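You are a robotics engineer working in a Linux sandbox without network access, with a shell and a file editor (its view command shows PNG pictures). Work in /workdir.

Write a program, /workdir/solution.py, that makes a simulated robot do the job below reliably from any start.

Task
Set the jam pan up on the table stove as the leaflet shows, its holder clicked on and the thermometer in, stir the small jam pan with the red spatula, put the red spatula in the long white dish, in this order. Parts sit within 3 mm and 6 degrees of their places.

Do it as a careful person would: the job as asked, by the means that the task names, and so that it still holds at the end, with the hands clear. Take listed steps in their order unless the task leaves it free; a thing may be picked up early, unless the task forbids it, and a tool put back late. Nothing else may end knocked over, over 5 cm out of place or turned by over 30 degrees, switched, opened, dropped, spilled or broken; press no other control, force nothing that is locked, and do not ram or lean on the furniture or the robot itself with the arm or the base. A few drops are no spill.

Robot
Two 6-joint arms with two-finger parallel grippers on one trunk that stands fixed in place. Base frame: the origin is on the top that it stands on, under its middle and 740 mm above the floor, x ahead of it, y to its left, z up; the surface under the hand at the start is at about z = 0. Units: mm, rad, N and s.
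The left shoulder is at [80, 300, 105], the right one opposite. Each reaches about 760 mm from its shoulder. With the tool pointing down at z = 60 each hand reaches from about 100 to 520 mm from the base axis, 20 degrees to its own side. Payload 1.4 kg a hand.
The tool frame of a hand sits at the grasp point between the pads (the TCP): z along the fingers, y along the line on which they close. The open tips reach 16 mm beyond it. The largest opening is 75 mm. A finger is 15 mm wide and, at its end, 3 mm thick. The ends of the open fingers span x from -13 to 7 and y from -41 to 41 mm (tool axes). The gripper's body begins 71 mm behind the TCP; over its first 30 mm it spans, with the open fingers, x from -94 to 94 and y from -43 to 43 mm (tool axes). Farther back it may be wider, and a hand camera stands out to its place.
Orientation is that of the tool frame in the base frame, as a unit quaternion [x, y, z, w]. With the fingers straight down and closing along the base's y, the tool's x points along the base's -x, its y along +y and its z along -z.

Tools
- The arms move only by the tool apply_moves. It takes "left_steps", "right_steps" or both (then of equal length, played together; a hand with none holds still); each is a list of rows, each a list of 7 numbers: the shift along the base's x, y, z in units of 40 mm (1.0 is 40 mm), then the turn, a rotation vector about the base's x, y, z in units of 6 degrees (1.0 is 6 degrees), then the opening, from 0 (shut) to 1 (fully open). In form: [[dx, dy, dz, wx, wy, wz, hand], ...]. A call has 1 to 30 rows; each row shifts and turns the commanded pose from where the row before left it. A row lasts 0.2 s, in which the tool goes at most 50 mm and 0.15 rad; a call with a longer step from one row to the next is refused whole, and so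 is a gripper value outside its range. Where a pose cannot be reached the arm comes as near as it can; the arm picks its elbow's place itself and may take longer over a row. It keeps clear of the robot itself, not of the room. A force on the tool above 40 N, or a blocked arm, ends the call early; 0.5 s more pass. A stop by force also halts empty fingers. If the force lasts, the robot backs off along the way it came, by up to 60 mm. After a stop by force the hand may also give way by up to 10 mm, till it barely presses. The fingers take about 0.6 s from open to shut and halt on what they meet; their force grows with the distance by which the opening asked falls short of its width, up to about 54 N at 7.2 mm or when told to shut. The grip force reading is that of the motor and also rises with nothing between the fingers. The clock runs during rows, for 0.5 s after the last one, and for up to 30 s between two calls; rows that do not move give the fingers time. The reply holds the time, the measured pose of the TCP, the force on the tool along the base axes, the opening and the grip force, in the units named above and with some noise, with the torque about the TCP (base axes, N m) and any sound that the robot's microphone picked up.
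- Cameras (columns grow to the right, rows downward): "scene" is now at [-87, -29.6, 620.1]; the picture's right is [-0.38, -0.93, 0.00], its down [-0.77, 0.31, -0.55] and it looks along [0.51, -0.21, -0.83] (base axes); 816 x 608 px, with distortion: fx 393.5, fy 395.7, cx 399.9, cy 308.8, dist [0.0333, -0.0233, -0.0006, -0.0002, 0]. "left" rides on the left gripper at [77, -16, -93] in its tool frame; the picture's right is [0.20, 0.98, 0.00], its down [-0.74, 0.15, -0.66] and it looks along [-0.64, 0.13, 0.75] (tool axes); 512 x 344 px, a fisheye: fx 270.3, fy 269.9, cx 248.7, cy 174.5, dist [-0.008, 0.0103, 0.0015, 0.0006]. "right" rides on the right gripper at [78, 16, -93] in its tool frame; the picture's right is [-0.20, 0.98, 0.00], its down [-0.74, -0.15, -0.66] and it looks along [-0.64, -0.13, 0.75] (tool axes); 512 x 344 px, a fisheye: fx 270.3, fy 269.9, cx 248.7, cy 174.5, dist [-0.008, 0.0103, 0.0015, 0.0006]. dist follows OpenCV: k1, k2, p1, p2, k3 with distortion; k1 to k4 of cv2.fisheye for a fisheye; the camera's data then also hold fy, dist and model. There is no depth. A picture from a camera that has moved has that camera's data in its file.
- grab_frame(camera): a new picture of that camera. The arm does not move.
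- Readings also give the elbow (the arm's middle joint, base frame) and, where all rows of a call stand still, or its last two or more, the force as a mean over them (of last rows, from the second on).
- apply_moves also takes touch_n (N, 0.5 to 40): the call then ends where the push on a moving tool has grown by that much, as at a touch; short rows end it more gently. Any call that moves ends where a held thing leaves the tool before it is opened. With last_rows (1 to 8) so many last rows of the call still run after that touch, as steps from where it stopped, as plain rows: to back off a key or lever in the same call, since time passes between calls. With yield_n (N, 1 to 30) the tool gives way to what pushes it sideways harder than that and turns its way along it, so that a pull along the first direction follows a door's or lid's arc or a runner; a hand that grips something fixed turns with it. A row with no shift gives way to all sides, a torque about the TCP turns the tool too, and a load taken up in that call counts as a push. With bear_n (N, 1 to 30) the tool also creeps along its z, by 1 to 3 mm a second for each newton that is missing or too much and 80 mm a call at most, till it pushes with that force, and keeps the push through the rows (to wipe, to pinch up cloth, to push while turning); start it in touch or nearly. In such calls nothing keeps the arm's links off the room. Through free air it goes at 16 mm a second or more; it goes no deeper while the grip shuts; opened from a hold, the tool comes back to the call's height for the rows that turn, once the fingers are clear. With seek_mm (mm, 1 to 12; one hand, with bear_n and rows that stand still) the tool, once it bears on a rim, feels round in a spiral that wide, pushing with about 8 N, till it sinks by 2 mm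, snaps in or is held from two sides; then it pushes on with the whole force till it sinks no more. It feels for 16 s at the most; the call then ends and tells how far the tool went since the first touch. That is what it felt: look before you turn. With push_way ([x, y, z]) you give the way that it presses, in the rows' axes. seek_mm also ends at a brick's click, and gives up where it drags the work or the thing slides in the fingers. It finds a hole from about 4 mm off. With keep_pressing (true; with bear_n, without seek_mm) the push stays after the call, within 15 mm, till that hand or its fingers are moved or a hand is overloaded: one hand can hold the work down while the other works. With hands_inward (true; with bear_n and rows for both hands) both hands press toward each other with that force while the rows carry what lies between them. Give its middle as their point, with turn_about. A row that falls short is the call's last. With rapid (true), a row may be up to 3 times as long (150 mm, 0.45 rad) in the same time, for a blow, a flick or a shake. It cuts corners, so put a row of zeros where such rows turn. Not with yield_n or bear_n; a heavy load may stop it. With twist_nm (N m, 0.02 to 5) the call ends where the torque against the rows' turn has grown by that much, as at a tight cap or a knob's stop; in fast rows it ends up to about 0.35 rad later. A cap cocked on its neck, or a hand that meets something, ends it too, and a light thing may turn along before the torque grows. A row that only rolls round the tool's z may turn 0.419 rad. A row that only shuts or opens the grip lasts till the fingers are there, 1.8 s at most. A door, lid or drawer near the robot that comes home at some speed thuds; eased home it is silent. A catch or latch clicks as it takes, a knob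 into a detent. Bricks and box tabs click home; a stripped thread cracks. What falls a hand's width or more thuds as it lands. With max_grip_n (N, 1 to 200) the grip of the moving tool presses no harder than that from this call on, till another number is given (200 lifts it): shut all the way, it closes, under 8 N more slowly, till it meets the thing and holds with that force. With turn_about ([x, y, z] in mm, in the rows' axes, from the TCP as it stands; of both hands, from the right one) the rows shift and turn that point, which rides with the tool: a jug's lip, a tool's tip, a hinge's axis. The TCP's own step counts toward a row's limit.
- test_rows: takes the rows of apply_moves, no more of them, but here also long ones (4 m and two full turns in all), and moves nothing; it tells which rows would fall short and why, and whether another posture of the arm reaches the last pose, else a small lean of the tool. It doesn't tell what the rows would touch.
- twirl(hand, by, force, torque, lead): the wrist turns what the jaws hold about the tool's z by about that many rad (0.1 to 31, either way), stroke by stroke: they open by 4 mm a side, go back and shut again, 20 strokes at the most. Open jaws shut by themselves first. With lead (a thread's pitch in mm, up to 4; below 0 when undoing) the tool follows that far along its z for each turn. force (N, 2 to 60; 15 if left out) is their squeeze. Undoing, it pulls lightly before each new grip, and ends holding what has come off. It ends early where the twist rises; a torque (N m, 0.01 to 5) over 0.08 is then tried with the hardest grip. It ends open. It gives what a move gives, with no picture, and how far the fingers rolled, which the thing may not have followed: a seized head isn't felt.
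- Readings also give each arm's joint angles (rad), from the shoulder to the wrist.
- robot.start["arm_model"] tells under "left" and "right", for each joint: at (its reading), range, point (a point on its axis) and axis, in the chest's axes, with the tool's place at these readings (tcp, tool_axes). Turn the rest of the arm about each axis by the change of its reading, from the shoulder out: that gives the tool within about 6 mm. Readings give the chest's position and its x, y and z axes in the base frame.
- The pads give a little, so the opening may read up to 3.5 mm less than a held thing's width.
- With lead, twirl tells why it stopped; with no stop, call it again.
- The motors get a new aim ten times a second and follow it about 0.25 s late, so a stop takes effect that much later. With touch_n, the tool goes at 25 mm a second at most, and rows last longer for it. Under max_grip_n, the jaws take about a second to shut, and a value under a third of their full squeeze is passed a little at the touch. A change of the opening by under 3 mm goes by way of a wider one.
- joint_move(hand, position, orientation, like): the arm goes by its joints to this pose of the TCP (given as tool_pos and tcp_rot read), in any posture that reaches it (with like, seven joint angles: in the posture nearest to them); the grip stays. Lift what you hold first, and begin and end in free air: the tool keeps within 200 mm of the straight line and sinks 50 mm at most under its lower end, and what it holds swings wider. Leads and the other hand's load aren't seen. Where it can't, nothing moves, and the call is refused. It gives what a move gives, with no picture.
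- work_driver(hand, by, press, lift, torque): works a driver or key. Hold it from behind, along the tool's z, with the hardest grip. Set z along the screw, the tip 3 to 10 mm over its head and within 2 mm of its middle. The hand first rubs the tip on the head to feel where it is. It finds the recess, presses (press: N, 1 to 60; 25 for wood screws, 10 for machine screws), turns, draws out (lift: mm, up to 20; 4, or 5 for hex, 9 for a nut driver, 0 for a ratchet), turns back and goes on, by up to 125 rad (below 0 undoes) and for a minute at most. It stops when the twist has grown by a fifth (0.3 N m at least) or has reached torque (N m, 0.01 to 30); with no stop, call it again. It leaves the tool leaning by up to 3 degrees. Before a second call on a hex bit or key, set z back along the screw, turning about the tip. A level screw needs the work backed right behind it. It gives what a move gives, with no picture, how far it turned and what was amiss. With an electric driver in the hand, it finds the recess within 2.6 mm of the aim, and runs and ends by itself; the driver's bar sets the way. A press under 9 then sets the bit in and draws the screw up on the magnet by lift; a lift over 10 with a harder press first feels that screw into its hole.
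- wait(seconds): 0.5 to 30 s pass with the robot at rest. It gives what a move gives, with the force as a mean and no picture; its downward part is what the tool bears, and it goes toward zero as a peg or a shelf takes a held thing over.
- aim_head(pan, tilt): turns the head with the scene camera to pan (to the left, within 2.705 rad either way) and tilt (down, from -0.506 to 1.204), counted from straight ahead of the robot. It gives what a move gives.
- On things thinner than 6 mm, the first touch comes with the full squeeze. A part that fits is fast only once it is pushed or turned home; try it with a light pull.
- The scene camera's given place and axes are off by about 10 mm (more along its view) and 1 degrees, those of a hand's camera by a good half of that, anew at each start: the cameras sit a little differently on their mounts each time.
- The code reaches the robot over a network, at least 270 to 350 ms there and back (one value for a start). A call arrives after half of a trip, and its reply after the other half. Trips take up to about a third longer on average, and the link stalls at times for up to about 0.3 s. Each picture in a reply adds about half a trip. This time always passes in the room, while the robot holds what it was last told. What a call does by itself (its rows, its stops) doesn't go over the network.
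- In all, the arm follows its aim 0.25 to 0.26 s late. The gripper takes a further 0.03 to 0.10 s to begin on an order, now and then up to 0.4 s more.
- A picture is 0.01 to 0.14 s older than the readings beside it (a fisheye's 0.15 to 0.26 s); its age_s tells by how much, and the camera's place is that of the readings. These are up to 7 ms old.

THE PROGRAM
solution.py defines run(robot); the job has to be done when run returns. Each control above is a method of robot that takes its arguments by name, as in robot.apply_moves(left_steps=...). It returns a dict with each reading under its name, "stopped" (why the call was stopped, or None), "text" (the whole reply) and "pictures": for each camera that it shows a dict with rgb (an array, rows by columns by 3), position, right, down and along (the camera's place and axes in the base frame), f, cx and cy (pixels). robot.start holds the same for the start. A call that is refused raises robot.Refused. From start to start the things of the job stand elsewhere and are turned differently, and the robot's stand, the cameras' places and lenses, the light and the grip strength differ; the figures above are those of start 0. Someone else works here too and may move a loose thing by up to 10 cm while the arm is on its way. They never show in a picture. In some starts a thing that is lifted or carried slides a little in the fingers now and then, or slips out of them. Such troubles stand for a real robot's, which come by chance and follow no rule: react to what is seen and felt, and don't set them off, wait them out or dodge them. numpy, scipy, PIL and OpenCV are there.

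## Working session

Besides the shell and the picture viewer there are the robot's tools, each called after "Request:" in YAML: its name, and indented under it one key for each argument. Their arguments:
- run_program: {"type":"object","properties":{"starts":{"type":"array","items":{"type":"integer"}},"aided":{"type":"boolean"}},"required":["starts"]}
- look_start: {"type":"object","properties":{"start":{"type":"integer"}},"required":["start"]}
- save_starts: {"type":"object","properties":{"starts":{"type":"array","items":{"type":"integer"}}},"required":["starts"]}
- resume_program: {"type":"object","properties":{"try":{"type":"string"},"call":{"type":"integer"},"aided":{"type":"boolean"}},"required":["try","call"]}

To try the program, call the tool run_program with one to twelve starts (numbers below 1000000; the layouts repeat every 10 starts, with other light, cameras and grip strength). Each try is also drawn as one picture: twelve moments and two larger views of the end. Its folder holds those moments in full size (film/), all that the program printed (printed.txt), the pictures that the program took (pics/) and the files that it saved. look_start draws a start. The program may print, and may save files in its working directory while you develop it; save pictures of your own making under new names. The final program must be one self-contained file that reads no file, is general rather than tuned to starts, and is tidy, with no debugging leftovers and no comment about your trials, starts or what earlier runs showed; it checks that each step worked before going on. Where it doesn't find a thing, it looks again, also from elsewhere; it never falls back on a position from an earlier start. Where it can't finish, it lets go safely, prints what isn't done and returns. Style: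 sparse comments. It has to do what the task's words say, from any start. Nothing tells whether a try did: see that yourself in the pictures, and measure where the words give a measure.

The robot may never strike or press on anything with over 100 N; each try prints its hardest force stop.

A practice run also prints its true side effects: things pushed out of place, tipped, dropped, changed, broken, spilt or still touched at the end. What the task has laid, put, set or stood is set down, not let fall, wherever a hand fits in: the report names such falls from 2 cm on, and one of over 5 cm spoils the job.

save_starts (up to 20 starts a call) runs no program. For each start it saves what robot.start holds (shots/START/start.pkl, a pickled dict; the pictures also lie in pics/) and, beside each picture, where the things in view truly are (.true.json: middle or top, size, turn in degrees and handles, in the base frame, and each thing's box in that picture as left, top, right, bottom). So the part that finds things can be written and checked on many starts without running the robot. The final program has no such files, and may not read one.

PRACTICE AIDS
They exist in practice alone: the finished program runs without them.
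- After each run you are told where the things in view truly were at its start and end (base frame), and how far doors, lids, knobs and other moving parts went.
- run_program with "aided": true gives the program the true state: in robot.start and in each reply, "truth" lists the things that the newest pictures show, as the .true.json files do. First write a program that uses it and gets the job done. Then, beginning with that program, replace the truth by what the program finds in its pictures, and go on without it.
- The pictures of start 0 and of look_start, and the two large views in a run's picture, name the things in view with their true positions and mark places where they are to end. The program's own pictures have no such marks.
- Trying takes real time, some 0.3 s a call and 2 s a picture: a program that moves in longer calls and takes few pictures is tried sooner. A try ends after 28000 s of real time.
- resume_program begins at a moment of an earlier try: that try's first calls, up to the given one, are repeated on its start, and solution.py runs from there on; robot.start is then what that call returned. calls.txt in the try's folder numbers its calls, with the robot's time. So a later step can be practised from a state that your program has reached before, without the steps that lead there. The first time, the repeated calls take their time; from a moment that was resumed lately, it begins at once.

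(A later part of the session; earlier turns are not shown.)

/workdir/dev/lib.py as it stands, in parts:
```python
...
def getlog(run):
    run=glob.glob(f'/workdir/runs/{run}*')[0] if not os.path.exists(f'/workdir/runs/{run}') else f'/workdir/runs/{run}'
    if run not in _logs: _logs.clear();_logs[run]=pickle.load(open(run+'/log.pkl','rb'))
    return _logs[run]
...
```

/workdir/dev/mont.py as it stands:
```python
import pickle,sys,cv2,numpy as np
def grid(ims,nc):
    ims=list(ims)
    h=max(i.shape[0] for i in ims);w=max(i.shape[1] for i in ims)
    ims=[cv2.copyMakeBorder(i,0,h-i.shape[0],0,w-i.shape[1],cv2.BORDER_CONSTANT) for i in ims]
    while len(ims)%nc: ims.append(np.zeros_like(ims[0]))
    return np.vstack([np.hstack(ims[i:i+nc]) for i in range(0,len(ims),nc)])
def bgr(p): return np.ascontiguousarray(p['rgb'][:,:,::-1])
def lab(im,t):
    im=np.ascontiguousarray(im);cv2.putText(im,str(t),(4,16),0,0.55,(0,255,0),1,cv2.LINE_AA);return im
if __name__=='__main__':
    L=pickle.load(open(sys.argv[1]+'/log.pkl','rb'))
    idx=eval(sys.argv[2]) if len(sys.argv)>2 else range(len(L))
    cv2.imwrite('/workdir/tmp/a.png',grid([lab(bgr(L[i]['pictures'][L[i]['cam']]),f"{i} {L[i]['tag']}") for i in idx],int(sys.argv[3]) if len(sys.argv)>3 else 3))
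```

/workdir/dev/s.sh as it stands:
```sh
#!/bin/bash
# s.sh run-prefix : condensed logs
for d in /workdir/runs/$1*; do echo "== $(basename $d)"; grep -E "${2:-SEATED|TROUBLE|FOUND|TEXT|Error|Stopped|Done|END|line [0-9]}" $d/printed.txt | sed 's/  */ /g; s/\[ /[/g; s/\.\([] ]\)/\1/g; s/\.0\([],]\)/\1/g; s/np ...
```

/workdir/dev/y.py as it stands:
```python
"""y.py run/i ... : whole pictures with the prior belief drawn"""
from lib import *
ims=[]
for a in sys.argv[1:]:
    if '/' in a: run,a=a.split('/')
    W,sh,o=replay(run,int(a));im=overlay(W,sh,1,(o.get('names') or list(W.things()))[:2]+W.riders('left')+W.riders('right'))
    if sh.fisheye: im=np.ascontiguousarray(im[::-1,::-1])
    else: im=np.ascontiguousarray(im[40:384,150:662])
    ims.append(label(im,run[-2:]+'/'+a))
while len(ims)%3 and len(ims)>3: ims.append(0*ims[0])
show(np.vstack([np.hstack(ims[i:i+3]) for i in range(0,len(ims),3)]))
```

Request:
run_program:
  starts: [60,61,62,63,64,67]
  aided: true

```text
start 60: the program ran to its end; ended at 221 s after 111 calls; force stops 0; side effects: none; picture: runs/024_start60/film.png
truly, at the start (base frame, mm): table stove middle [329.0, -255.0, 36.0], turned 99.0 degrees; brass burner crown middle [354.0, -507.0, 18.0], turned -18.0 degrees; small burner lid middle [449.0, -503.0, 20.0], turned -178.0 degrees; pan support middle [218.0, 33.0, 32.0], turned -51.0 degrees; small jam pan middle [471.0, 72.0, 48.0], turned -91.0 degrees; sugar thermometer middle [368.0, -687.0, 28.0], turned -88.0 degrees; thermometer holder middle [246.0, -511.0, 40.0], turned -88.0 degrees; red spatula middle [358.0, -602.0, 28.0], turned -88.0 degrees; stove dish top [595.0, -630.0, 4.0], turned -90.0 degrees; blue t-shirt middle [354.0, 310.0,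 32.0], its own corners (two of the hem, then the upper outer ends) [[350.0, 389.0, 1.0], [358.0, 317.0, 1.0], [256.0, 261.0, 1.0], [431.0, 365.0, 1.0]], the middle of its top edge [332.0, 226.0, 5.0], 20% lying open; tool board middle [367.0, -587.0, 20.0], turned -88.0 degrees; green jar cloth middle [628.0, 315.0, 15.0], its own corners [[594.0, 358.0, 3.0], [609.0, 224.0, 35.0], [683.0, 219.0, 10.0], [699.0, 363.0, 1.0]], 39% lying open; pan board middle [379.0, 49.0, 5.0], turned -91.0 degrees; checked tea towel middle [330.0, -828.0, 26.0], its own corners [[342.0, -760.0, 1.0], [235.0, -794.0, 1.0], [270.0, -888.0, 1.0], [355.0, -780.0, 38.0]], 21% lying open
truly, at the end (base frame, mm): table stove middle [268.0, -311.0, 36.0], turned 99.0 degrees; brass burner crown middle [262.0, -312.0, 64.0], turned 98.0 degrees; small burner lid middle [397.0, -437.0, 14.0], turned 164.0 degrees; pan support middle [218.0, 33.0, 32.0], turned -51.0 degrees; small jam pan middle [471.0, 72.0, 48.0], turned -91.0 degrees; sugar thermometer middle [368.0, -687.0, 28.0], turned -88.0 degrees; thermometer holder middle [246.0, -511.0, 40.0], turned -88.0 degrees; red spatula middle [358.0, -602.0, 28.0], turned -88.0 degrees; stove dish top [595.0, -630.0, 4.0], turned -90.0 degrees; tool board middle [367.0, -587.0, 20.0], turned -88.0 degrees; pan board middle [379.0, 49.0, 5.0], turned -91.0 degrees; table stove leaflet middle [670.0, -255.0, 133.0], turned -90.0 degrees

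start 61: the program ran to its end; ended at 648 s after 447 calls; force stops 0; side effects: none; picture: runs/024_start61/film.png
truly, at the start (base frame, mm): table stove middle [273.0, 44.0, 36.0], turned 166.0 degrees; brass burner crown middle [347.0, -210.0, 18.0], turned -17.0 degrees; small burner lid middle [442.0, -206.0, 20.0], turned -177.0 degrees; pan support middle [257.0, 362.0, 32.0], turned 128.0 degrees; small jam pan middle [481.0, 385.0, 48.0], turned -90.0 degrees; sugar thermometer middle [362.0, -390.0, 28.0], turned -87.0 degrees; thermometer holder middle [239.0, -215.0, 40.0], turned -87.0 degrees; red spatula middle [351.0, -305.0, 28.0], turned -87.0 degrees; stove dish top [595.0, -330.0, 4.0], turned -90.0 degrees; tool board middle [360.0, -290.0, 20.0], turned -87.0 degrees; pan board middle [390.0, 360.0, 5.0], turned -90.0 degrees; long white dish middle [595.0, -330.0, 8.0], turned -90.0 degrees; checked tea towel middle [330.0, -528.0, 26.0], its own corners [[342.0, -460.0, 1.0], [235.0, -494.0, 1.0], [270.0, -588.0, 1.0], [355.0, -480.0, 38.0]], 21% lying open; blue t-shirt middle [354.0, 610.0, 32.0], its own corners (two of the hem, then the upper outer ends) [[350.0, 689.0, 1.0], [358.0, 617.0, 1.0], [256.0, 561.0, 1.0], [431.0, 665.0, 1.0]], the middle of its top edge [332.0, 526.0, 5.0], 20% lying open; table stove leaflet middle [670.0, 45.0, 133.0], turned -90.0 degrees; green jar cloth middle [628.0, 615.0, 15.0], its own corners [[594.0, 658.0, 3.0], [609.0, 524.0, 35.0], [683.0, 519.0, 10.0], [699.0, 663.0, 1.0]], 39% lying open
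truly, at the end (base frame, mm): table stove middle [273.0, 44.0, 36.0], turned 166.0 degrees; pan support middle [272.0, 37.0, 78.0], turned 76.0 degrees; small jam pan middle [273.0, 34.0, 130.0], turned 167.0 degrees; sugar thermometer middle [362.0, -390.0, 28.0], turned -87.0 degrees; thermometer holder middle [124.0, -262.0, 15.0], turned -99.0 degrees; red spatula middle [351.0, -305.0, 28.0], turned -87.0 degrees; stove dish top [595.0, -330.0, 4.0], turned -90.0 degrees; tool board middle [360.0, -290.0, 20.0], turned -87.0 degrees; checked tea towel middle [330.0, -528.0, 26.0], its own corners [[342.0, -460.0, 1.0], [235.0, -494.0, 1.0], [270.0, -588.0, 1.0], [355.0, -480.0, 38.0]], 21% lying open

start 62: the program ran to its end; ended at 613 s after 340 calls; force stops 0; side effects: none; picture: runs/024_start62/film.png
truly, at the start (base frame, mm): table stove middle [310.0, -268.0, 36.0], turned 170.0 degrees; brass burner crown middle [361.0, -506.0, 18.0], turned -19.0 degrees; small burner lid middle [456.0, -505.0, 20.0], turned -179.0 degrees; pan support middle [229.0, 80.0, 32.0], turned -77.0 degrees; small jam pan middle [455.0, 82.0, 48.0], turned -92.0 degrees; sugar thermometer middle [371.0, -686.0, 28.0], turned -89.0 degrees; thermometer holder middle [253.0, -508.0, 40.0], turned -89.0 degrees; red spatula middle [363.0, -601.0, 28.0], turned -89.0 degrees; stove dish top [595.0, -630.0, 4.0], turned -90.0 degrees; blue t-shirt middle [354.0, 310.0, 32.0], its own corners (two of the hem, then the upper outer ends) [[350.0, 389.0, 1.0], [358.0, 317.0, 1.0], [256.0, 261.0, 1.0], [431.0, 365.0, 1.0]], the middle of its top edge [332.0, 226.0, 5.0], 20% lying open; green jar cloth middle [628.0, 315.0, 15.0], its own corners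 [[594.0, 358.0, 3.0], [609.0, 224.0, 35.0], [683.0, 219.0, 10.0], [699.0, 363.0, 1.0]], 39% lying open; pan board middle [363.0, 59.0, 5.0], turned -92.0 degrees; table stove leaflet middle [670.0, -255.0, 133.0], turned -90.0 degrees; tool board middle [372.0, -586.0, 20.0], turned -89.0 degrees; long white dish middle [595.0, -630.0, 8.0], turned -90.0 degrees
truly, at the end (base frame, mm): table stove middle [310.0, -268.0, 36.0], turned 170.0 degrees; brass burner crown middle [309.0, -274.0, 64.0], turned 170.0 degrees; small burner lid middle [309.0, -273.0, 74.0], turned -174.0 degrees; pan support middle [311.0, -273.0, 78.0], turned -100.0 degrees; small jam pan middle [308.0, -276.0, 130.0], turned 170.0 degrees; sugar thermometer middle [381.0, -715.0, 28.0], turned -87.0 degrees; thermometer holder middle [352.0, -504.0, 26.0], turned -75.0 degrees; red spatula middle [371.0, -631.0, 29.0], turned -87.0 degrees; stove dish top [596.0, -630.0, 4.0], turned -89.0 degrees; tool board middle [380.0, -617.0, 20.0], turned -87.0 degrees; checked tea towel middle [330.0, -828.0, 26.0], its own corners [[342.0, -760.0, 1.0], [234.0, -794.0, 1.0], [270.0, -888.0, 1.0], [355.0, -780.0, 38.0]], 21% lying open; long white dish middle [596.0, -630.0, 8.0], turned -89.0 degrees; gift board middle [455.0, -70.0, 765.0], turned 0.0 degrees; table stove leaflet middle [670.0, -255.0, 133.0], turned -90.0 degrees

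start 63: the program ran to its end; ended at 1104 s after 609 calls; force stops 0; side effects: none; picture: runs/024_start63/film.png
truly, at the start (base frame, mm): table stove middle [254.0, 44.0, 36.0], turned 174.0 degrees; brass burner crown middle [355.0, -200.0, 18.0], turned -20.0 degrees; small burner lid middle [450.0, -201.0, 20.0], turned 180.0 degrees; pan support middle [300.0, 322.0, 32.0], turned -91.0 degrees; small jam pan middle [476.0, 386.0, 48.0], turned -91.0 degrees; sugar thermometer middle [362.0, -380.0, 28.0], turned -90.0 degrees; thermometer holder middle [247.0, -200.0, 40.0], turned -90.0 degrees; red spatula middle [354.0, -295.0, 28.0], turned -90.0 degrees; stove dish top [595.0, -330.0, 4.0], turned -90.0 degrees; tool board middle [364.0, -280.0, 20.0], turned -90.0 degrees; pan board middle [385.0, 363.0, 5.0], turned -91.0 degrees; long white dish middle [595.0, -330.0, 8.0], turned -90.0 degrees; checked tea towel middle [330.0, -528.0, 26.0], its own corners [[342.0, -460.0, 1.0], [235.0, -494.0, 1.0], [270.0, -588.0, 1.0], [355.0, -480.0, 38.0]], 21% lying open; blue t-shirt middle [354.0, 610.0, 32.0], its own corners (two of the hem, then the upper outer ends) [[350.0, 689.0, 1.0], [358.0, 617.0, 1.0], [256.0, 561.0, 1.0], [431.0, 665.0, 1.0]], the middle of its top edge [332.0, 526.0, 5.0], 20% lying open; table stove leaflet middle [670.0, 45.0, 133.0], turned -90.0 degrees; green jar cloth middle [628.0, 615.0, 15.0], its own corners [[594.0, 658.0, 3.0], [609.0, 524.0, 35.0], [683.0, 519.0, 10.0], [699.0, 663.0, 1.0]], 39% lying open
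truly, at the end (base frame, mm): table stove middle [254.0, 44.0, 36.0], turned 174.0 degrees; pan support middle [254.0, 38.0, 78.0], turned -96.0 degrees; small jam pan middle [253.0, 35.0, 130.0], turned 174.0 degrees; sugar thermometer middle [246.0, -24.0, 199.0], turned -8.0 degrees; thermometer holder middle [246.0, -29.0, 167.0], turned 174.0 degrees; red spatula middle [595.0, -329.0, 9.0], turned 0.0 degrees; stove dish top [595.0, -330.0, 4.0], turned -90.0 degrees; tool board middle [364.0, -281.0, 20.0], turned -90.0 degrees; checked tea towel middle [330.0, -528.0, 26.0], its own corners [[342.0, -460.0, 1.0], [235.0, -494.0, 1.0], [270.0, -588.0, 1.0], [355.0, -480.0, 38.0]], 21% lying open; pan board middle [385.0, 363.0, 5.0], turned -91.0 degrees; long white dish middle [595.0, -330.0, 8.0], turned -90.0 degrees; table stove leaflet middle [670.0, 45.0, 133.0], turned -90.0 degrees; blue t-shirt middle [354.0, 610.0, 32.0], its own corners (two of the hem, then the upper outer ends) [[350.0, 689.0, 1.0], [358.0, 617.0, 1.0], [256.0, 561.0, 1.0], [431.0, 665.0, 1.0]], the middle of its top edge [332.0, 526.0, 5.0], 20% lying open

start 64: the program ran to its end; ended at 803 s after 461 calls; force stops 1, the hardest at 40 N; side effects: none; picture: runs/024_start64/film.png
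truly, at the start (base frame, mm): table stove middle [383.0, -242.0, 36.0], turned -75.0 degrees; brass burner crown middle [363.0, -504.0, 18.0], turned -19.0 degrees; small burner lid middle [458.0, -503.0, 20.0], turned -179.0 degrees; pan support middle [253.0, 75.0, 32.0], turned 9.0 degrees; small jam pan middle [481.0, 85.0, 48.0], turned -90.0 degrees; sugar thermometer middle [372.0, -684.0, 28.0], turned -89.0 degrees; thermometer holder middle [255.0, -505.0, 40.0], turned -89.0 degrees; red spatula middle [364.0, -599.0, 28.0], turned -89.0 degrees; stove dish top [595.0, -630.0, 4.0], turned -90.0 degrees; blue t-shirt middle [353.0, 310.0, 32.0], its own corners (two of the hem, then the upper outer ends) [[350.0, 389.0, 1.0], [358.0, 317.0, 1.0], [256.0, 261.0, 1.0], [431.0, 365.0, 1.0]], the middle of its top edge [332.0, 226.0, 5.0], 20% lying open; tool board middle [374.0, -584.0, 20.0], turned -89.0 degrees; green jar cloth middle [628.0, 315.0, 15.0], its own corners [[594.0, 358.0, 3.0], [609.0, 224.0, 35.0], [683.0, 219.0, 10.0], [699.0, 363.0, 1.0]], 39% lying open; pan board middle [390.0, 60.0, 5.0], turned -90.0 degrees; checked tea towel middle [330.0, -828.0, 26.0], its own corners [[342.0, -760.0, 1.0], [235.0, -794.0, 1.0], [270.0, -888.0, 1.0], [355.0, -780.0, 38.0]], 21% lying open
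truly, at the end (base frame, mm): table stove middle [383.0, -242.0, 36.0], turned -75.0 degrees; pan support middle [388.0, -240.0, 78.0], turned -75.0 degrees; small jam pan middle [394.0, -241.0, 130.0], turned -76.0 degrees; sugar thermometer middle [408.0, -720.0, 28.0], turned -87.0 degrees; thermometer holder middle [456.0, -225.0, 167.0], turned -77.0 degrees; red spatula middle [418.0, -638.0, 28.0], turned -84.0 degrees; stove dish top [619.0, -635.0, 4.0], turned -86.0 degrees; tool board middle [404.0, -621.0, 20.0], turned -87.0 degrees; checked tea towel middle [330.0, -829.0, 26.0], its own corners [[348.0, -765.0, 1.0], [234.0, -797.0, 1.0], [270.0, -888.0, 1.0], [355.0, -781.0, 39.0]], 20% lying open; long white dish middle [619.0, -635.0, 8.0], turned -86.0 degrees; pan board middle [390.0, 60.0, 5.0], turned -90.0 degrees; table stove leaflet middle [670.0, -255.0, 133.0], turned -90.0 degrees

start 67: the program ran to its end; ended at 737 s after 379 calls; force stops 0; side effects: none; picture: runs/024_start67/film.png
truly, at the start (base frame, mm): table stove middle [408.0, -271.0, 36.0], turned 99.0 degrees; brass burner crown middle [350.0, -506.0, 18.0], turned -25.0 degrees; small burner lid middle [445.0, -515.0, 20.0], turned 175.0 degrees; pan support middle [219.0, 59.0, 32.0], turned -104.0 degrees; small jam pan middle [489.0, 52.0, 48.0], turned 176.0 degrees; sugar thermometer middle [341.0, -686.0, 28.0], turned -95.0 degrees; thermometer holder middle [243.0, -496.0, 40.0], turned -95.0 degrees; red spatula middle [342.0, -601.0, 28.0], turned -95.0 degrees; stove dish top [595.0, -630.0, 4.0], turned -90.0 degrees; blue t-shirt middle [354.0, 310.0, 32.0], its own corners (two of the hem, then the upper outer ends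) [[350.0, 389.0, 1.0], [358.0, 317.0, 1.0], [256.0, 261.0, 1.0], [431.0, 365.0, 1.0]], the middle of its top edge [332.0, 226.0, 5.0], 20% lying open; tool board middle [353.0, -587.0, 20.0], turned -95.0 degrees; green jar cloth middle [628.0, 315.0, 15.0], its own corners [[594.0, 358.0, 3.0], [609.0, 224.0, 35.0], [683.0, 219.0, 10.0], [699.0, 363.0, 1.0]], 39% lying open; pan board middle [368.0, 58.0, 5.0], turned -92.0 degrees; checked tea towel middle [330.0, -828.0, 26.0], its own corners [[342.0, -760.0, 1.0], [235.0, -794.0, 1.0], [270.0, -888.0, 1.0], [355.0, -780.0, 38.0]], 21% lying open
truly, at the end (base frame, mm): table stove middle [408.0, -271.0, 36.0], turned 99.0 degrees; pan support middle [402.0, -271.0, 78.0], turned -171.0 degrees; small jam pan middle [399.0, -271.0, 130.0], turned 98.0 degrees; sugar thermometer middle [350.0, -752.0, 5.0], turned -100.0 degrees; thermometer holder middle [335.0, -280.0, 167.0], turned 99.0 degrees; red spatula middle [342.0, -601.0, 28.0], turned -95.0 degrees; stove dish top [595.0, -630.0, 4.0], turned -90.0 degrees; tool board middle [353.0, -587.0, 20.0], turned -95.0 degrees; checked tea towel middle [330.0, -828.0, 26.0], its own corners [[342.0, -760.0, 1.0], [235.0, -794.0, 1.0], [270.0, -888.0, 1.0], [355.0, -780.0, 38.0]], 21% lying open; long white dish middle [595.0, -630.0, 8.0], turned -90.0 degrees
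```

```bash
cd /workdir && dev/s.sh 024 "TROUBLE|FOUND\?|TEXT|Error|Stopped|line [0-9]|'rest'" | grep -v "heard: snap" | cut -c1-150
```

```text
== 024_start60
28 TROUBLE INJECTED crown
36 FOUND? [316 -543 14] tilt 1 TRUE [322, -545, 18] -16.0 0 [10, 26] cpu 3
50 TROUBLE the stove is not where it was
55 FOUND? [265 -311 32] tilt 1 TRUE [268, -311, 36] 99.0 0 [0, 71] cpu 3
81 TROUBLE INJECTED lid
89 FOUND? [445 -504 12] tilt 1 TRUE [448, -503, 20] -178.0 0 [12, 28] cpu 2
101 TEXT stopped in row 10 (right hand): the held thing left the tool; the commanded pose is now the measured one stopped in row 10 (right hand): the 
101 TROUBLE the right arm stopped in row 10 (right hand): the held thing left the tool; the commanded pose is now the measured one
103 TROUBLE the right hand has lost its load
111 FOUND? [393 -437 7] tilt 26 TRUE [397, -437, 14] 164.0 30 [-10, 39] cpu 2
111 TROUBLE no grasp brings the lid to its place
Stopped because no grasp brings the lid to its place Not done: seat the lid, seat the support, seat the pan, seat the holder, check the pan's place, s
== 024_start61
32 TROUBLE INJECTED crown
40 FOUND? [365 -216 10] tilt 1 TRUE [359, -215, 18] -17.0 0 [10, 26] cpu 3
75 TROUBLE INJECTED lid
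83 FOUND? [446 -205 15] tilt 1 TRUE [443, -206, 20] -178.0 0 [12, 28] cpu 2
127 TROUBLE INJECTED support
135 FOUND? [251 347 26] tilt 1 TRUE [249, 347, 32] 128.0 0 [10, 53] cpu 2
170 TEXT stopped in row 7 (left hand): the held thing left the tool; the commanded pose is now the measured one stopped in row 7 (left hand): the held
170 TROUBLE the left arm stopped in row 7 (left hand): the held thing left the tool; the commanded pose is now the measured one
178 FOUND? [488 385 37] tilt 5 TRUE [487, 382, 48] -96.0 0 [10, 85] cpu 5
222 TROUBLE INJECTED holder
230 FOUND? [128 -261 17] tilt 13 TRUE [124, -262, 15] -99.0 166 [-4, 34] cpu 5
237 TEXT None left hand out of reach, approached as far as the arm can: row 4 (row 4: the arm would meet the robot's body; short by 6.0 mm and 0.0 rad
239 TEXT None left hand out of reach, approached as far as the arm can: row 1 (row 1: the arm would meet the robot's body; short by 5.0 mm and 0.035 r
244 TEXT None left hand out of reach, approached as far as the arm can: row 2 (row 2: the arm would meet the robot's body; short by 12.0 mm and 0.0 ra
246 TEXT None left hand out of reach, approached as far as the arm can: row 1 (row 1: the arm would meet the robot's body; short by 6.0 mm and 0.017 r
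248 TEXT None left hand out of reach, approached as far as the arm can: row 1 (row 1: the arm would meet the other arm; short by 7.0 mm and 0.017 rad)
250 TEXT None left hand out of reach, approached as far as the arm can: row 1 (row 1: the arm would meet the other arm; short by 8.0 mm and 0.017 rad)
253 TEXT None left hand out of reach, approached as far as the arm can: row 1 (row 1: the arm would meet the other arm; short by 8.0 mm and 0.017 rad)
255 TEXT None left hand out of reach, approached as far as the arm can: row 1 (row 1: the arm would meet the other arm; short by 8.0 mm and 0.017 rad)
257 TEXT None left hand out of reach, approached as far as the arm can: row 1 (row 1: the arm would meet the other arm; short by 8.0 mm and 0.017 rad)
259 TEXT None left hand out of reach, approached as far as the arm can: row 1 (row 1: the arm would meet the other arm; short by 8.0 mm and 0.017 rad)
262 TEXT None left hand out of reach, approached as far as the arm can: row 1 (row 1: the arm would meet the other arm; short by 8.0 mm and 0.017 rad)
264 TEXT None left hand out of reach, approached as far as the arm can: row 1 (row 1: the arm would meet the other arm; short by 7.0 mm and 0.017 rad)
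266 TEXT None left hand out of reach, approached as far as the arm can: row 1 (row 1: the arm would meet the other arm; short by 8.0 mm and 0.017 rad)
268 TEXT None left hand out of reach, approached as far as the arm can: row 1 (row 1: the arm would meet the other arm; short by 8.0 mm and 0.017 rad)
271 TEXT None left hand out of reach, approached as far as the arm can: row 1 (row 1: the arm would meet the other arm; short by 8.0 mm and 0.017 rad)
273 TEXT None left hand out of reach, approached as far as the arm can: row 1 (row 1: the arm would meet the other arm; short by 9.0 mm and 0.017 rad)
275 TEXT None left hand out of reach, approached as far as the arm can: row 1 (row 1: the arm would meet the other arm; short by 9.0 mm and 0.017 rad)
277 TEXT None left hand out of reach, approached as far as the arm can: row 1 (row 1: the arm would meet the other arm; short by 9.0 mm and 0.017 rad)
280 TEXT None left hand out of reach, approached as far as the arm can: row 1 (row 1: the arm would meet the other arm; short by 9.0 mm and 0.017 rad)
282 TEXT None left hand out of reach, approached as far as the arm can: row 1 (row 1: the arm would meet the other arm; short by 9.0 mm and 0.0 rad)
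284 TEXT None left hand out of reach, approached as far as the arm can: row 1 (row 1: the arm would meet the other arm; short by 9.0 mm and 0.0 rad)
286 TEXT None left hand out of reach, approached as far as the arm can: row 1 (row 1: the arm would meet the other arm; short by 10.0 mm and 0.0 rad)
288 TROUBLE the left hand does not settle
289 TEXT None right hand out of reach, approached as far as the arm can: row 5 (row 5: the arm would meet the other arm; short by 8.0 mm and 0.035 rad
290 TROUBLE the right arm falls short of its aim
297 TEXT None left hand out of reach, approached as far as the arm can: row 1 (row 1: the arm would meet the robot's body; short by 8.0 mm and 0.017 r
299 TEXT None left hand out of reach, approached as far as the arm can: row 2 (row 2: the arm would meet the robot's body; short by 8.0 mm and 0.0 rad
301 TEXT None left hand out of reach, approached as far as the arm can: row 1 (row 1: the arm would meet the other arm; short by 13.0 mm and 0.017 rad
303 TEXT None left hand out of reach, approached as far as the arm can: row 1 (row 1: the arm would meet the robot's body; short by 24.0 mm and 0.035 
306 TEXT None left hand out of reach, approached as far as the arm can: row 1 (row 1: the arm would meet the robot's body; short by 22.0 mm and 0.035 
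308 TEXT None left hand out of reach, approached as far as the arm can: row 1 (row 1: the arm would meet the robot's body; short by 20.0 mm and 0.035 
310 TEXT None left hand out of reach, approached as far as the arm can: row 1 (row 1: the arm would meet the robot's body; short by 20.0 mm and 0.035 
312 TEXT None left hand out of reach, approached as far as the arm can: row 1 (row 1: the arm would meet the robot's body; short by 22.0 mm and 0.035 
315 TEXT None left hand out of reach, approached as far as the arm can: row 1 (row 1: the arm would meet the robot's body; short by 20.0 mm and 0.035 
317 TEXT None left hand out of reach, approached as far as the arm can: row 1 (row 1: the arm would meet the robot's body; short by 22.0 mm and 0.035 
319 TEXT None left hand out of reach, approached as far as the arm can: row 1 (row 1: the arm would meet the robot's body; short by 23.0 mm and 0.035 
321 TEXT None left hand out of reach, approached as far as the arm can: row 1 (row 1: the arm would meet the robot's body; short by 23.0 mm and 0.035 
324 TEXT None left hand out of reach, approached as far as the arm can: row 1 (row 1: the arm would meet the robot's body; short by 22.0 mm and 0.035 
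326 TEXT None left hand out of reach, approached as far as the arm can: row 1 (row 1: the arm would meet the robot's body; short by 23.0 mm and 0.035 
328 TEXT None left hand out of reach, approached as far as the arm can: row 1 (row 1: the arm would meet the robot's body; short by 23.0 mm and 0.035 
330 TEXT None left hand out of reach, approached as far as the arm can: row 1 (row 1: the arm would meet the robot's body; short by 23.0 mm and 0.035 
333 TEXT None left hand out of reach, approached as far as the arm can: row 1 (row 1: the arm would meet the robot's body; short by 23.0 mm and 0.035 
335 TEXT None left hand out of reach, approached as far as the arm can: row 1 (row 1: the arm would meet the robot's body; short by 22.0 mm and 0.035 
337 TEXT None left hand out of reach, approached as far as the arm can: row 1 (row 1: the arm would meet the robot's body; short by 18.0 mm and 0.017 
339 TEXT None left hand out of reach, approached as far as the arm can: row 1 (row 1: the arm would meet the robot's body; short by 18.0 mm and 0.017 
341 TROUBLE the left hand does not settle
345 TEXT None left hand out of reach, approached as far as the arm can: row 4 (row 4: the arm would meet the robot's body; short by 4.0 mm and 0.0 rad
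350 TEXT None left hand out of reach, approached as far as the arm can: row 2 (row 2: the arm would meet the robot's body; short by 3.0 mm and 0.0 rad
352 TEXT None left hand out of reach, approached as far as the arm can: row 1 (row 1: the arm would meet the other arm; short by 18.0 mm and 0.017 rad
354 TEXT None left hand out of reach, approached as far as the arm can: row 1 (row 1: the arm would meet the robot's body; short by 10.0 mm and 0.0 ra
356 TEXT None left hand out of reach, approached as far as the arm can: row 1 (row 1: the arm would meet the robot's body; short by 10.0 mm and 0.0 ra
359 TEXT None left hand out of reach, approached as far as the arm can: row 1 (row 1: the arm would meet the robot's body; short by 12.0 mm and 0.017 
361 TEXT None left hand out of reach, approached as far as the arm can: row 1 (row 1: the arm would meet the robot's body; short by 14.0 mm and 0.017 
363 TEXT None left hand out of reach, approached as far as the arm can: row 1 (row 1: the arm would meet the robot's body; short by 16.0 mm and 0.035 
365 TEXT None left hand out of reach, approached as far as the arm can: row 1 (row 1: the arm would meet the robot's body; short by 17.0 mm and 0.035 
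368 TEXT None left hand out of reach, approached as far as the arm can: row 1 (row 1: the arm would meet the robot's body; short by 10.0 mm and 0.017 
370 TEXT None left hand out of reach, approached as far as the arm can: row 1 (row 1: the arm would meet the robot's body; short by 22.0 mm and 0.035 
372 TEXT None left hand out of reach, approached as far as the arm can: row 1 (row 1: the arm would meet the robot's body; short by 16.0 mm and 0.017 
374 TEXT None left hand out of reach, approached as far as the arm can: row 1 (row 1: the arm would meet the robot's body; short by 17.0 mm and 0.035 
377 TEXT None left hand out of reach, approached as far as the arm can: row 1 (row 1: the arm would meet the robot's body; short by 17.0 mm and 0.035 
379 TEXT None left hand out of reach, approached as far as the arm can: row 1 (row 1: the arm would meet the robot's body; short by 19.0 mm and 0.035 
381 TEXT None left hand out of reach, approached as far as the arm can: row 1 (row 1: the arm would meet the robot's body; short by 19.0 mm and 0.035 
383 TEXT None left hand out of reach, approached as far as the arm can: row 1 (row 1: the arm would meet the robot's body; short by 18.0 mm and 0.035 
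386 TEXT None left hand out of reach, approached as far as the arm can: row 1 (row 1: the arm would meet the robot's body; short by 13.0 mm and 0.017 
388 TEXT None left hand out of reach, approached as far as the arm can: row 1 (row 1: the arm would meet the robot's body; short by 15.0 mm and 0.017 
390 TEXT None left hand out of reach, approached as far as the arm can: row 1 (row 1: the arm would meet the robot's body; short by 12.0 mm and 0.017 
392 TEXT None left hand out of reach, approached as far as the arm can: row 1 (row 1: the arm would meet the robot's body; short by 15.0 mm and 0.035 
394 TROUBLE the left hand does not settle
398 TEXT None left hand out of reach, approached as far as the arm can: row 2 (row 2: the arm would meet the robot's body; short by 7.0 mm and 0.0 rad
403 TEXT None left hand out of reach, approached as far as the arm can: row 2 (row 2: the arm would meet the robot's body; short by 4.0 mm and 0.0 rad
405 TEXT None left hand out of reach, approached as far as the arm can: row 1 (row 1: the arm would meet the other arm; short by 11.0 mm and 0.017 rad
407 TEXT None left hand out of reach, approached as far as the arm can: row 1 (row 1: the arm would meet the robot's body; short by 12.0 mm and 0.035 
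409 TEXT None left hand out of reach, approached as far as the arm can: row 1 (row 1: the arm would meet the robot's body; short by 11.0 mm and 0.035 
412 TEXT None left hand out of reach, approached as far as the arm can: row 1 (row 1: the arm would meet the robot's body; short by 12.0 mm and 0.035 
414 TEXT None left hand out of reach, approached as far as the arm can: row 1 (row 1: the arm would meet the robot's body; short by 11.0 mm and 0.035 
416 TEXT None left hand out of reach, approached as far as the arm can: row 1 (row 1: the arm would meet the robot's body; short by 10.0 mm and 0.017 
418 TEXT None left hand out of reach, approached as far as the arm can: row 1 (row 1: the arm would meet the robot's body; short by 12.0 mm and 0.035 
421 TEXT None left hand out of reach, approached as far as the arm can: row 1 (row 1: the arm would meet the robot's body; short by 14.0 mm and 0.035 
423 TEXT None left hand out of reach, approached as far as the arm can: row 1 (row 1: the arm would meet the robot's body; short by 13.0 mm and 0.035 
425 TEXT None left hand out of reach, approached as far as the arm can: row 1 (row 1: the arm would meet the robot's body; short by 11.0 mm and 0.035 
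427 TEXT None left hand out of reach, approached as far as the arm can: row 1 (row 1: the arm would meet the robot's body; short by 13.0 mm and 0.035 
430 TEXT None left hand out of reach, approached as far as the arm can: row 1 (row 1: the arm would meet the robot's body; short by 9.0 mm and 0.017 r
432 TEXT None left hand out of reach, approached as far as the arm can: row 1 (row 1: the arm would meet the robot's body; short by 13.0 mm and 0.035 
434 TEXT None left hand out of reach, approached as far as the arm can: row 1 (row 1: the arm would meet the robot's body; short by 10.0 mm and 0.017 
436 TEXT None left hand out of reach, approached as far as the arm can: row 1 (row 1: the arm would meet the robot's body; short by 13.0 mm and 0.035 
439 TEXT None left hand out of reach, approached as far as the arm can: row 1 (row 1: the arm would meet the robot's body; short by 12.0 mm and 0.035 
441 TEXT None left hand out of reach, approached as far as the arm can: row 1 (row 1: the arm would meet the robot's body; short by 13.0 mm and 0.035 
443 TEXT None left hand out of reach, approached as far as the arm can: row 1 (row 1: the arm would meet the robot's body; short by 11.0 mm and 0.035 
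445 TEXT None left hand out of reach, approached as far as the arm can: row 1 (row 1: the arm would meet the robot's body; short by 12.0 mm and 0.035 
Stopped because the left hand does not settle Not done: seat the holder, check the pan's place, seat the thermometer, stir the jam, put the spatula in
== 024_start62
32 FOUND? [365 -667 22] tilt 91 TRUE [371, -686, 28] -89.0 90 [22, 34] cpu 23
48 TROUBLE INJECTED crown
56 FOUND? [358 -491 12] tilt 2 TRUE [359, -505, 18] -19.0 0 [10, 26] cpu 3
95 TROUBLE INJECTED lid
103 FOUND? [456 -493 11] tilt 1 TRUE [457, -506, 20] -179.0 0 [12, 28] cpu 2
138 TROUBLE INJECTED support
146 FOUND? [218 87 28] tilt 1 TRUE [229, 79, 32] -77.0 0 [10, 53] cpu 2
207 TROUBLE INJECTED holder
215 FOUND? [223 -498 18] tilt 89 TRUE [221, -504, 26] -131.0 90 [3, 48] cpu 5
241 TROUBLE the holder is not where it was
246 FOUND? [217 -540 16] tilt 90 TRUE [217, -549, 24] -136.0 90 [10, 38] cpu 5
263 PLAN holder ('rest', 'right', (88))
284 PLAN holder ('rest', 'right', (204))
292 TROUBLE the holder is not where it was
296 PLAN holder ('rest', 'right', (198))
304 TROUBLE the holder is not where it was
308 PLAN holder ('rest', 'right', (204))
316 TROUBLE the holder is not where it was
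320 PLAN holder ('rest', 'right', (204))
Stopped because the holder is not where it was Not done: seat the holder, check the pan's place, seat the thermometer, stir the jam, put the spatula i
== 024_start63
30 TROUBLE INJECTED crown
38 FOUND? [364 -199 12] tilt 1 TRUE [359, -198, 18] -20.0 0 [10, 26] cpu 3
78 TROUBLE INJECTED lid
86 FOUND? [456 -200 13] tilt 1 TRUE [449, -200, 20] 180.0 0 [12, 28] cpu 2
126 TROUBLE INJECTED support
134 FOUND? [302 309 26] tilt 1 TRUE [297, 309, 32] -91.0 0 [10, 53] cpu 2
208 TROUBLE INJECTED holder
216 FOUND? [252 -203 39] tilt 48 TRUE [244, -203, 45] -79.0 48 [19, 71] cpu 6
230 PLAN holder ('rest', 'right', (228))
307 TROUBLE INJECTED thermometer
315 FOUND? [369 -384 21] tilt 90 TRUE [362, -383, 28] -92.0 90 [22, 34] cpu 6
328 TROUBLE INJECTED thermometer
330 TROUBLE the right arm does not reach
356 TROUBLE the right hand does not settle
463 TROUBLE INJECTED spatula
465 TROUBLE the right arm does not reach
474 TROUBLE the right arm does not reach
494 TROUBLE INJECTED spatula
502 FOUND? [402 -337 11] tilt 90 TRUE [396, -337, 15] -93.0 90 [9, 20] cpu 4
569 TROUBLE the sugar is not stirred in
== 024_start64
32 TROUBLE INJECTED crown
40 FOUND? [342 -503 12] tilt 1 TRUE [361, -501, 18] -21.0 0 [10, 26] cpu 3
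51 TROUBLE the crown is not where it was
56 FOUND? [319 -542 13] tilt 1 TRUE [338, -542, 18] -23.0 0 [10, 26] cpu 3
91 TROUBLE INJECTED lid
99 FOUND? [438 -507 11] tilt 1 TRUE [457, -504, 20] -179.0 0 [12, 28] cpu 2
135 TROUBLE INJECTED support
143 FOUND? [236 72 28] tilt 1 TRUE [253, 73, 32] 8.0 0 [10, 53] cpu 2
213 TROUBLE INJECTED holder
221 FOUND? [300 -551 16] tilt 91 TRUE [320, -550, 24] 156.0 90 [10, 38] cpu 8
233 PLAN holder ('rest', 'right', (240))
271 TROUBLE the right hand does not settle
298 TEXT stopped in row 3 (right hand): the force on the tool passed its limit at 40 N (the readings are from after the stop); the commanded pose is n
298 TROUBLE the right arm stopped in row 3 (right hand): the force on the tool passed its limit at 40 N (the readings are from after the stop); the co
303 TROUBLE the holder is not where it was
308 FOUND? [353 -547 20] tilt 91 TRUE [375, -547, 24] 123.0 90 [10, 38] cpu 11
322 PLAN holder ('rest', 'right', (240))
342 PLAN holder ('rest', 'right', (200))
461 TROUBLE no grasp brings the thermometer to its place
Stopped because no grasp brings the thermometer to its place Not done: seat the thermometer, stir the jam, put the spatula in the dish, check the end 
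== 024_start67
32 TROUBLE INJECTED crown
45 FOUND? [358 -506 9] tilt 1 TRUE [364, -510, 18] -25.0 0 [10, 26] cpu 9
88 TROUBLE INJECTED lid
96 FOUND? [438 -511 13] tilt 1 TRUE [446, -517, 20] 174.0 0 [12, 28] cpu 2
130 TROUBLE INJECTED support
138 FOUND? [214 73 28] tilt 1 TRUE [225, 72, 32] -104.0 0 [10, 53] cpu 1
149 TROUBLE the right hand has lost its load
150 TEXT stopped in row 1 (right hand): the held thing left the tool; the commanded pose is now the measured one stopped in row 1 (right hand): the he
150 TROUBLE the right arm stopped in row 1 (right hand): the held thing left the tool; the commanded pose is now the measured one
158 FOUND? [221 77 26] tilt 1 TRUE [231, 75, 32] -105.0 0 [10, 53] cpu 1
220 TROUBLE INJECTED holder
228 FOUND? [158 -508 10] tilt 89 TRUE [165, -510, 16] -86.0 90 [-7, 38] cpu 6
238 PLAN holder ('rest', 'right', (106))
263 PLAN holder ('rest', 'left', (153))
282 PLAN holder ('rest', 'left', (156))
349 TROUBLE INJECTED thermometer
357 FOUND? [334 -686 14] tilt 90 TRUE [338, -683, 28] -97.0 90 [22, 34] cpu 8
371 TROUBLE INJECTED thermometer
379 FOUND? [343 -739 4] tilt 91 TRUE [350, -752, 5] -100.0 89 [-2, 13] cpu 7
379 TROUBLE no grasp brings the thermometer to its place
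Stopped because no grasp brings the thermometer to its place Not done: seat the thermometer, stir the jam, put the spatula in the dish, check the end 
```

```bash
cd /workdir && cat dev/s.sh dev/w.sh; dev/w.sh 024_start62 215 300 "PLAN|TROUBLE|grip|see|steer" 110 | head -70
```

```text
#!/bin/bash
# s.sh run-prefix : condensed logs
for d in /workdir/runs/$1*; do echo "== $(basename $d)"; grep -E "${2:-SEATED|TROUBLE|FOUND|TEXT|Error|Stopped|Done|END|line [0-9]}" $d/printed.txt | sed 's/  */ /g; s/\[ /[/g; s/\.\([] ]\)/\1/g; s/\.0\([],]\)/\1/g; s/np.int64//; s/SEATED //; s/^\([0-9]*\) [0-9]* /\1 /' | uniq | cut -c1-170; done
#!/bin/bash
awk -v a=$2 -v b=$3 '$1>=a && $1<=b' /workdir/runs/$1/printed.txt | grep -E "${4:-.}" | sed 's/  */ /g; s/\[ /[/g; s/\.\([] ]\)/\1/g; s/ stove.*//; s/np.int64//; s/^\([0-9]*\) [0-9]* /\1 /; s/ op 75.0//' | cut -c1-${5:-130}
215 see#85 scene holde --
215 see#85 left holde 0.63/1.00 d5.6
215 see#85 right holde 0.80/1.00 d0.9
215 PLAN holder ('take', 'right', (40))
217 see#86 right holde 0.84/1.00 d3.2
219 see#87 right holde 0.79/1.00 d0.8
219 steer 2 calls [0.3 -1.9 1.1 0.4 0.2 0.6]
224 see#88 right holde --
229 see#89 right holde --
234 see#90 right holde --
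238 see#91 right holde --
238 steer 19 calls [0.1 1 1.1 -0.5 -0 0.3]
239 grip right (0, 200) 16.0 57.8
240 grip right (np.float64(55.8),) 55.6 0.1
241 TROUBLE the holder is not where it was
246 see#94 scene holde --
246 see#94 left holde 1.03/0.67 d3.9
246 see#94 right holde 1.13/1.00 d0.2
246 PLAN holder ('take', 'right', (76))
249 see#95 right holde 1.21/1.00 d0.7
254 see#96 right holde 1.17/1.00 d1.1
256 see#97 right holde 1.09/1.00 d0.3
256 steer 7 calls [-0.2 -1.5 -0.1 0.1 0 -0 ]
260 see#98 right holde 1.01/1.00 d0.2
260 steer 4 calls [-0.1 0.7 -0.4 0.1 0.1 0.2]
261 grip right (0, 200) 27.2 56.8
263 see#99 right holde 1.05/0.67 d1.1
263 PLAN holder ('rest', 'right', (88))
266 see#100 right holde 1.15/0.66 d0.2
268 see#101 right holde 0.91/0.66 d0.0
268 steer 2 calls [-2.4 -0.9 -3.5 0.2 -0.5 0 ]
270 see#102 right holde 0.96/0.66 d0.1
271 grip right (47.2,) 47.2 0.0
273 see#103 right holde 1.23/1.00 d1.8
273 PLAN holder ('take', 'right', (7))
275 see#104 right holde 1.49/1.00 d0.9
277 see#105 right holde 1.37/1.00 d1.0
277 steer 2 calls [-1.5 0.7 0.3 0.3 -0.1 0.2]
281 see#106 right holde 1.29/1.00 d0.3
281 steer 4 calls [-0.6 0.4 0.7 0 -0.3 -0.1]
282 grip right (0, 200) 35.2 56.9
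284 see#107 right holde 1.19/0.93 d0.5
284 PLAN holder ('rest', 'right', (204))
286 see#108 right holde 0.87/0.95 d0.3
288 see#109 right holde 0.84/0.94 d0.2
288 steer 2 calls [-2.6 -0.6 -1 -0 -0.5 -0 ]
290 see#110 right holde --
291 see#111 scene holde --
292 see#112 left holde --
292 TROUBLE the holder is not where it was
293 grip right (0, 200) 35.2 56.8
294 see#113 right holde 0.50/0.95 d0.9
295 see#114 scene holde --
296 see#115 left holde --
296 PLAN holder ('rest', 'right', (198))
298 see#116 right holde 0.63/0.96 d0.3
300 see#117 right holde 0.47/0.96 d0.1
300 steer 2 calls [-0.1 -1.9 0.7 0.2 0.1 -0.7]
```

```bash
cd /workdir/dev && sed -i 's#\$d/printed.txt | sed#$d/printed.txt | grep -v "heard: snap" | sed "s/.*out of reach.*/out of reach/; s/(right hand): the held thing.*/SLIP/; s/(left hand): the held thing.*/SLIP/; s/ Not done.*//" | sed#' s.sh && python y.py 024_start62/87 88 91 107 109 110 && cat > mv2.py <<'EOF'
"""mv2.py run name : when a thing truly moved"""
from lib import *
last=None
for i,o in enumerate(getlog(sys.argv[1])['obs']):
    t=[t for t in o['truth'] if t['name']==sys.argv[2]]
    if t:
        c=np.r_[t[0]['centre'],t[0]['yaw'],t[0]['tilt']]
        if last is None or np.abs(c-last).max()>2: print('#%d'%i,o['n'],c.astype(int));last=c
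EOF
python mv2.py 024_start62 "tool board"; python mv2.py 024_start64 "tool board"
```

```text
#0 17 [ 372 -586   20  -89    0]
#88 224 [ 377 -593   20  -88    0]
#90 234 [ 379 -597   20  -88    0]
#92 244 [ 380 -617   20  -87    0]
#0 17 [ 374 -584   20  -89    0]
#107 287 [ 382 -580   20  -89    0]
#109 297 [ 388 -578   20  -90    0]
#110 301 [ 408 -625   20  -86    0]
#127 342 [ 404 -621   20  -87    0]
```

View /workdir/tmp/a.png

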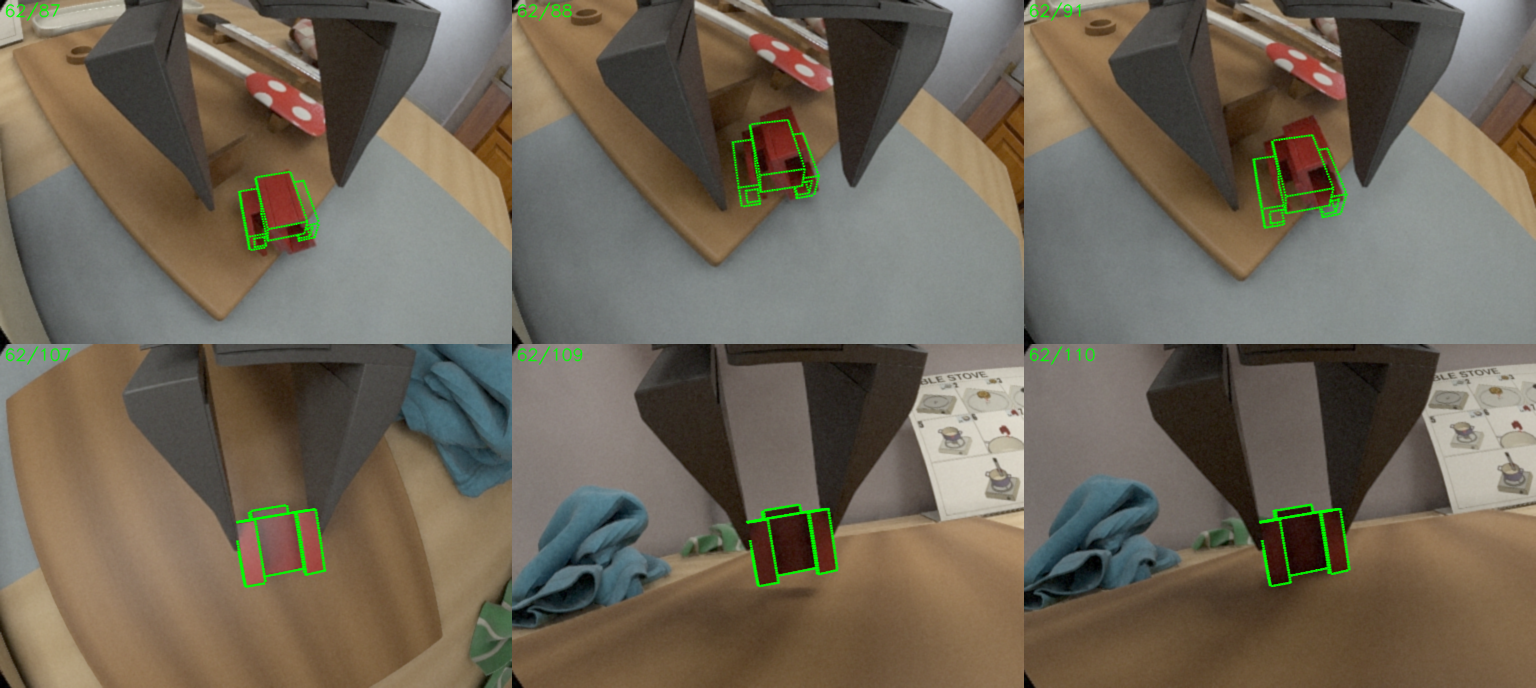

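```bash
cd /workdir && dev/w.sh 024_start64 240 299 "." 100 | awk 'NR<22 || NR>38' | head -60; cd dev;  python y.py 024_start64/99 100 103 105 107 109
```

```text
240 grip right (47.2,) 47.2 0.1
241 go r 5 [310 -475 76] off [1.7 0.6 -0.6] F [-0 -1 -2] op 47.2
242 see#95 right holde 1.38/1.00 d1.7
242 PLAN holder ('take', 'right', (7))
243 go r 16 [281 -533 73] off [-0.6 -1.3 -2.6] F [0 -0 1] op 58.2
244 see#96 right holde 0.95/1.00 d1.2
245 go r 4 [297 -520 52] off [-0.1 0.8 -0.5] F [-1 -1 1] op 58.2
246 see#97 right holde 0.72/1.00 d0.1
246 steer 2 calls [0.1 0.8 -0.5 0.1 0.2 -0.1]
247 go r 3 [307 -515 42] off [-4 -1.6 9.1] F [-5 -1 10] op 57.8
248 go r 2 [309 -516 42] off [-2.7 -2.5 8.2] F [-8 2 13] op 57.8
249 go r 2 [310 -516 42] off [-1.4 -2.2 8.2] F [-8 3 16] op 58.0
250 go r 1 [310 -515 41] off [-0.9 -1.9 7.5] F [-10 3 19] op 58.0
251 see#98 right holde 0.58/1.00 d0.8
252 go r 1 [311 -516 40] off [-0.2 -2.4 7.1] F [-11 3 21] op 58.0
253 go r 1 [312 -516 40] off [0.3 -2.4 6.8] F [-10 2 21] op 58.2
254 go r 1 [312 -516 40] off [0.5 -2.8 6.6] F [-10 2 23] op 58.5
255 go r 1 [312 -516 40] off [0.6 -2.9 6.4] F [-11 4 24] op 58.5
256 see#99 right holde 0.57/1.00 d0.6
257 go r 1 [312 -516 39] off [0.2 -2.1 6.3] F [-11 2 24] op 58.5
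258 go r 1 [312 -515 38] off [0 -1.8 4.8] F [-11 1 26] op 58.5
273 see#103 right holde 1.07/1.00 d1.7
273 PLAN holder ('take', 'right', (7))
274 go r 2 [279 -528 55] off [-2.8 3.5 -20.6] F [0 0 -2] op 58.2
275 see#104 right holde 1.11/1.00 d0.7
276 go r 3 [302 -513 42] off [3.3 8.5 -10.2] F [-1 -4 3] op 58.2
277 go r 2 [296 -519 46] off [-1.8 2.6 -6.7] F [-0 1 -2] op 58.2
278 go r 1 [298 -518 46] off [-0.1 3.6 -6.4] F [-1 0 -2] op 58.2
279 go r 1 [296 -521 48] off [-1.8 0.3 -4.2] F [1 1 -2] op 58.2
280 see#105 right holde 0.86/1.00 d0.4
281 go r 1 [299 -521 50] off [0.8 0.1 -1.8] F [-2 -1 -2] op 58.2
282 see#106 right holde 0.81/1.00 d0.3
282 steer 7 calls [0.6 -0.5 -1.9 -0.3 0 -0.1]
283 go r 3 [308 -521 40] off [-4.8 -7.1 7.4] F [-10 -0 20] op 57.8
284 go r 2 [309 -521 40] off [-3 -7.6 7.1] F [-12 -2 23] op 58.0
285 go r 2 [310 -520 40] off [-1.7 -6.6 6.7] F [-13 -4 25] op 58.0
286 go r 2 [316 -515 39] off [4.1 -1.2 5.8] F [-9 -5 26] op 58.0
287 see#107 right holde 0.63/1.00 d6.7
288 go r 2 [317 -513 38] off [0.4 -3.5 7.9] F [-13 -8 28] op 58.2
289 go r 1 [317 -514 38] off [0.4 -4 7.6] F [-13 -8 29] op 58.2
290 go r 1 [318 -513 36] off [0.7 -2.7 5.9] F [-13 -8 29] op 58.2
291 go r 1 [318 -513 36] off [0.7 -3.1 5.6] F [-13 -9 29] op 58.2
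292 see#108 right holde 0.59/1.00 d2.1
293 go r 1 [318 -513 35] off [0.7 -3.7 6.3] F [-14 -9 30] op 58.2
294 go r 1 [318 -513 35] off [0.7 -3.7 6.3] F [-14 -10 31] op 58.2
295 go r 1 [323 -510 35] off [5.3 -0.9 6.3] F [-11 -6 31] op 58.0
296 go r 1 [323 -510 35] off [5.5 -0.6 6 ] F [-4 -2 29] op 58.0
297 see#109 right holde 0.59/1.00 d6.8
298 TEXT stopped in row 3 (right hand): the force on the tool passed its limit at 40 N (the readings
298 steer 16 calls [-9.7 -6.5 12.5 1.5 -1.1 1.3]
298 TROUBLE the right arm stopped in row 3 (right hand): the force on the tool passed its limit at 4
298 PLAN holder ('take', 'right', (67))
299 go r 14 [276 -466 57] off [5.3 28 -10.8] F [-1 2 3] op 58.0
```

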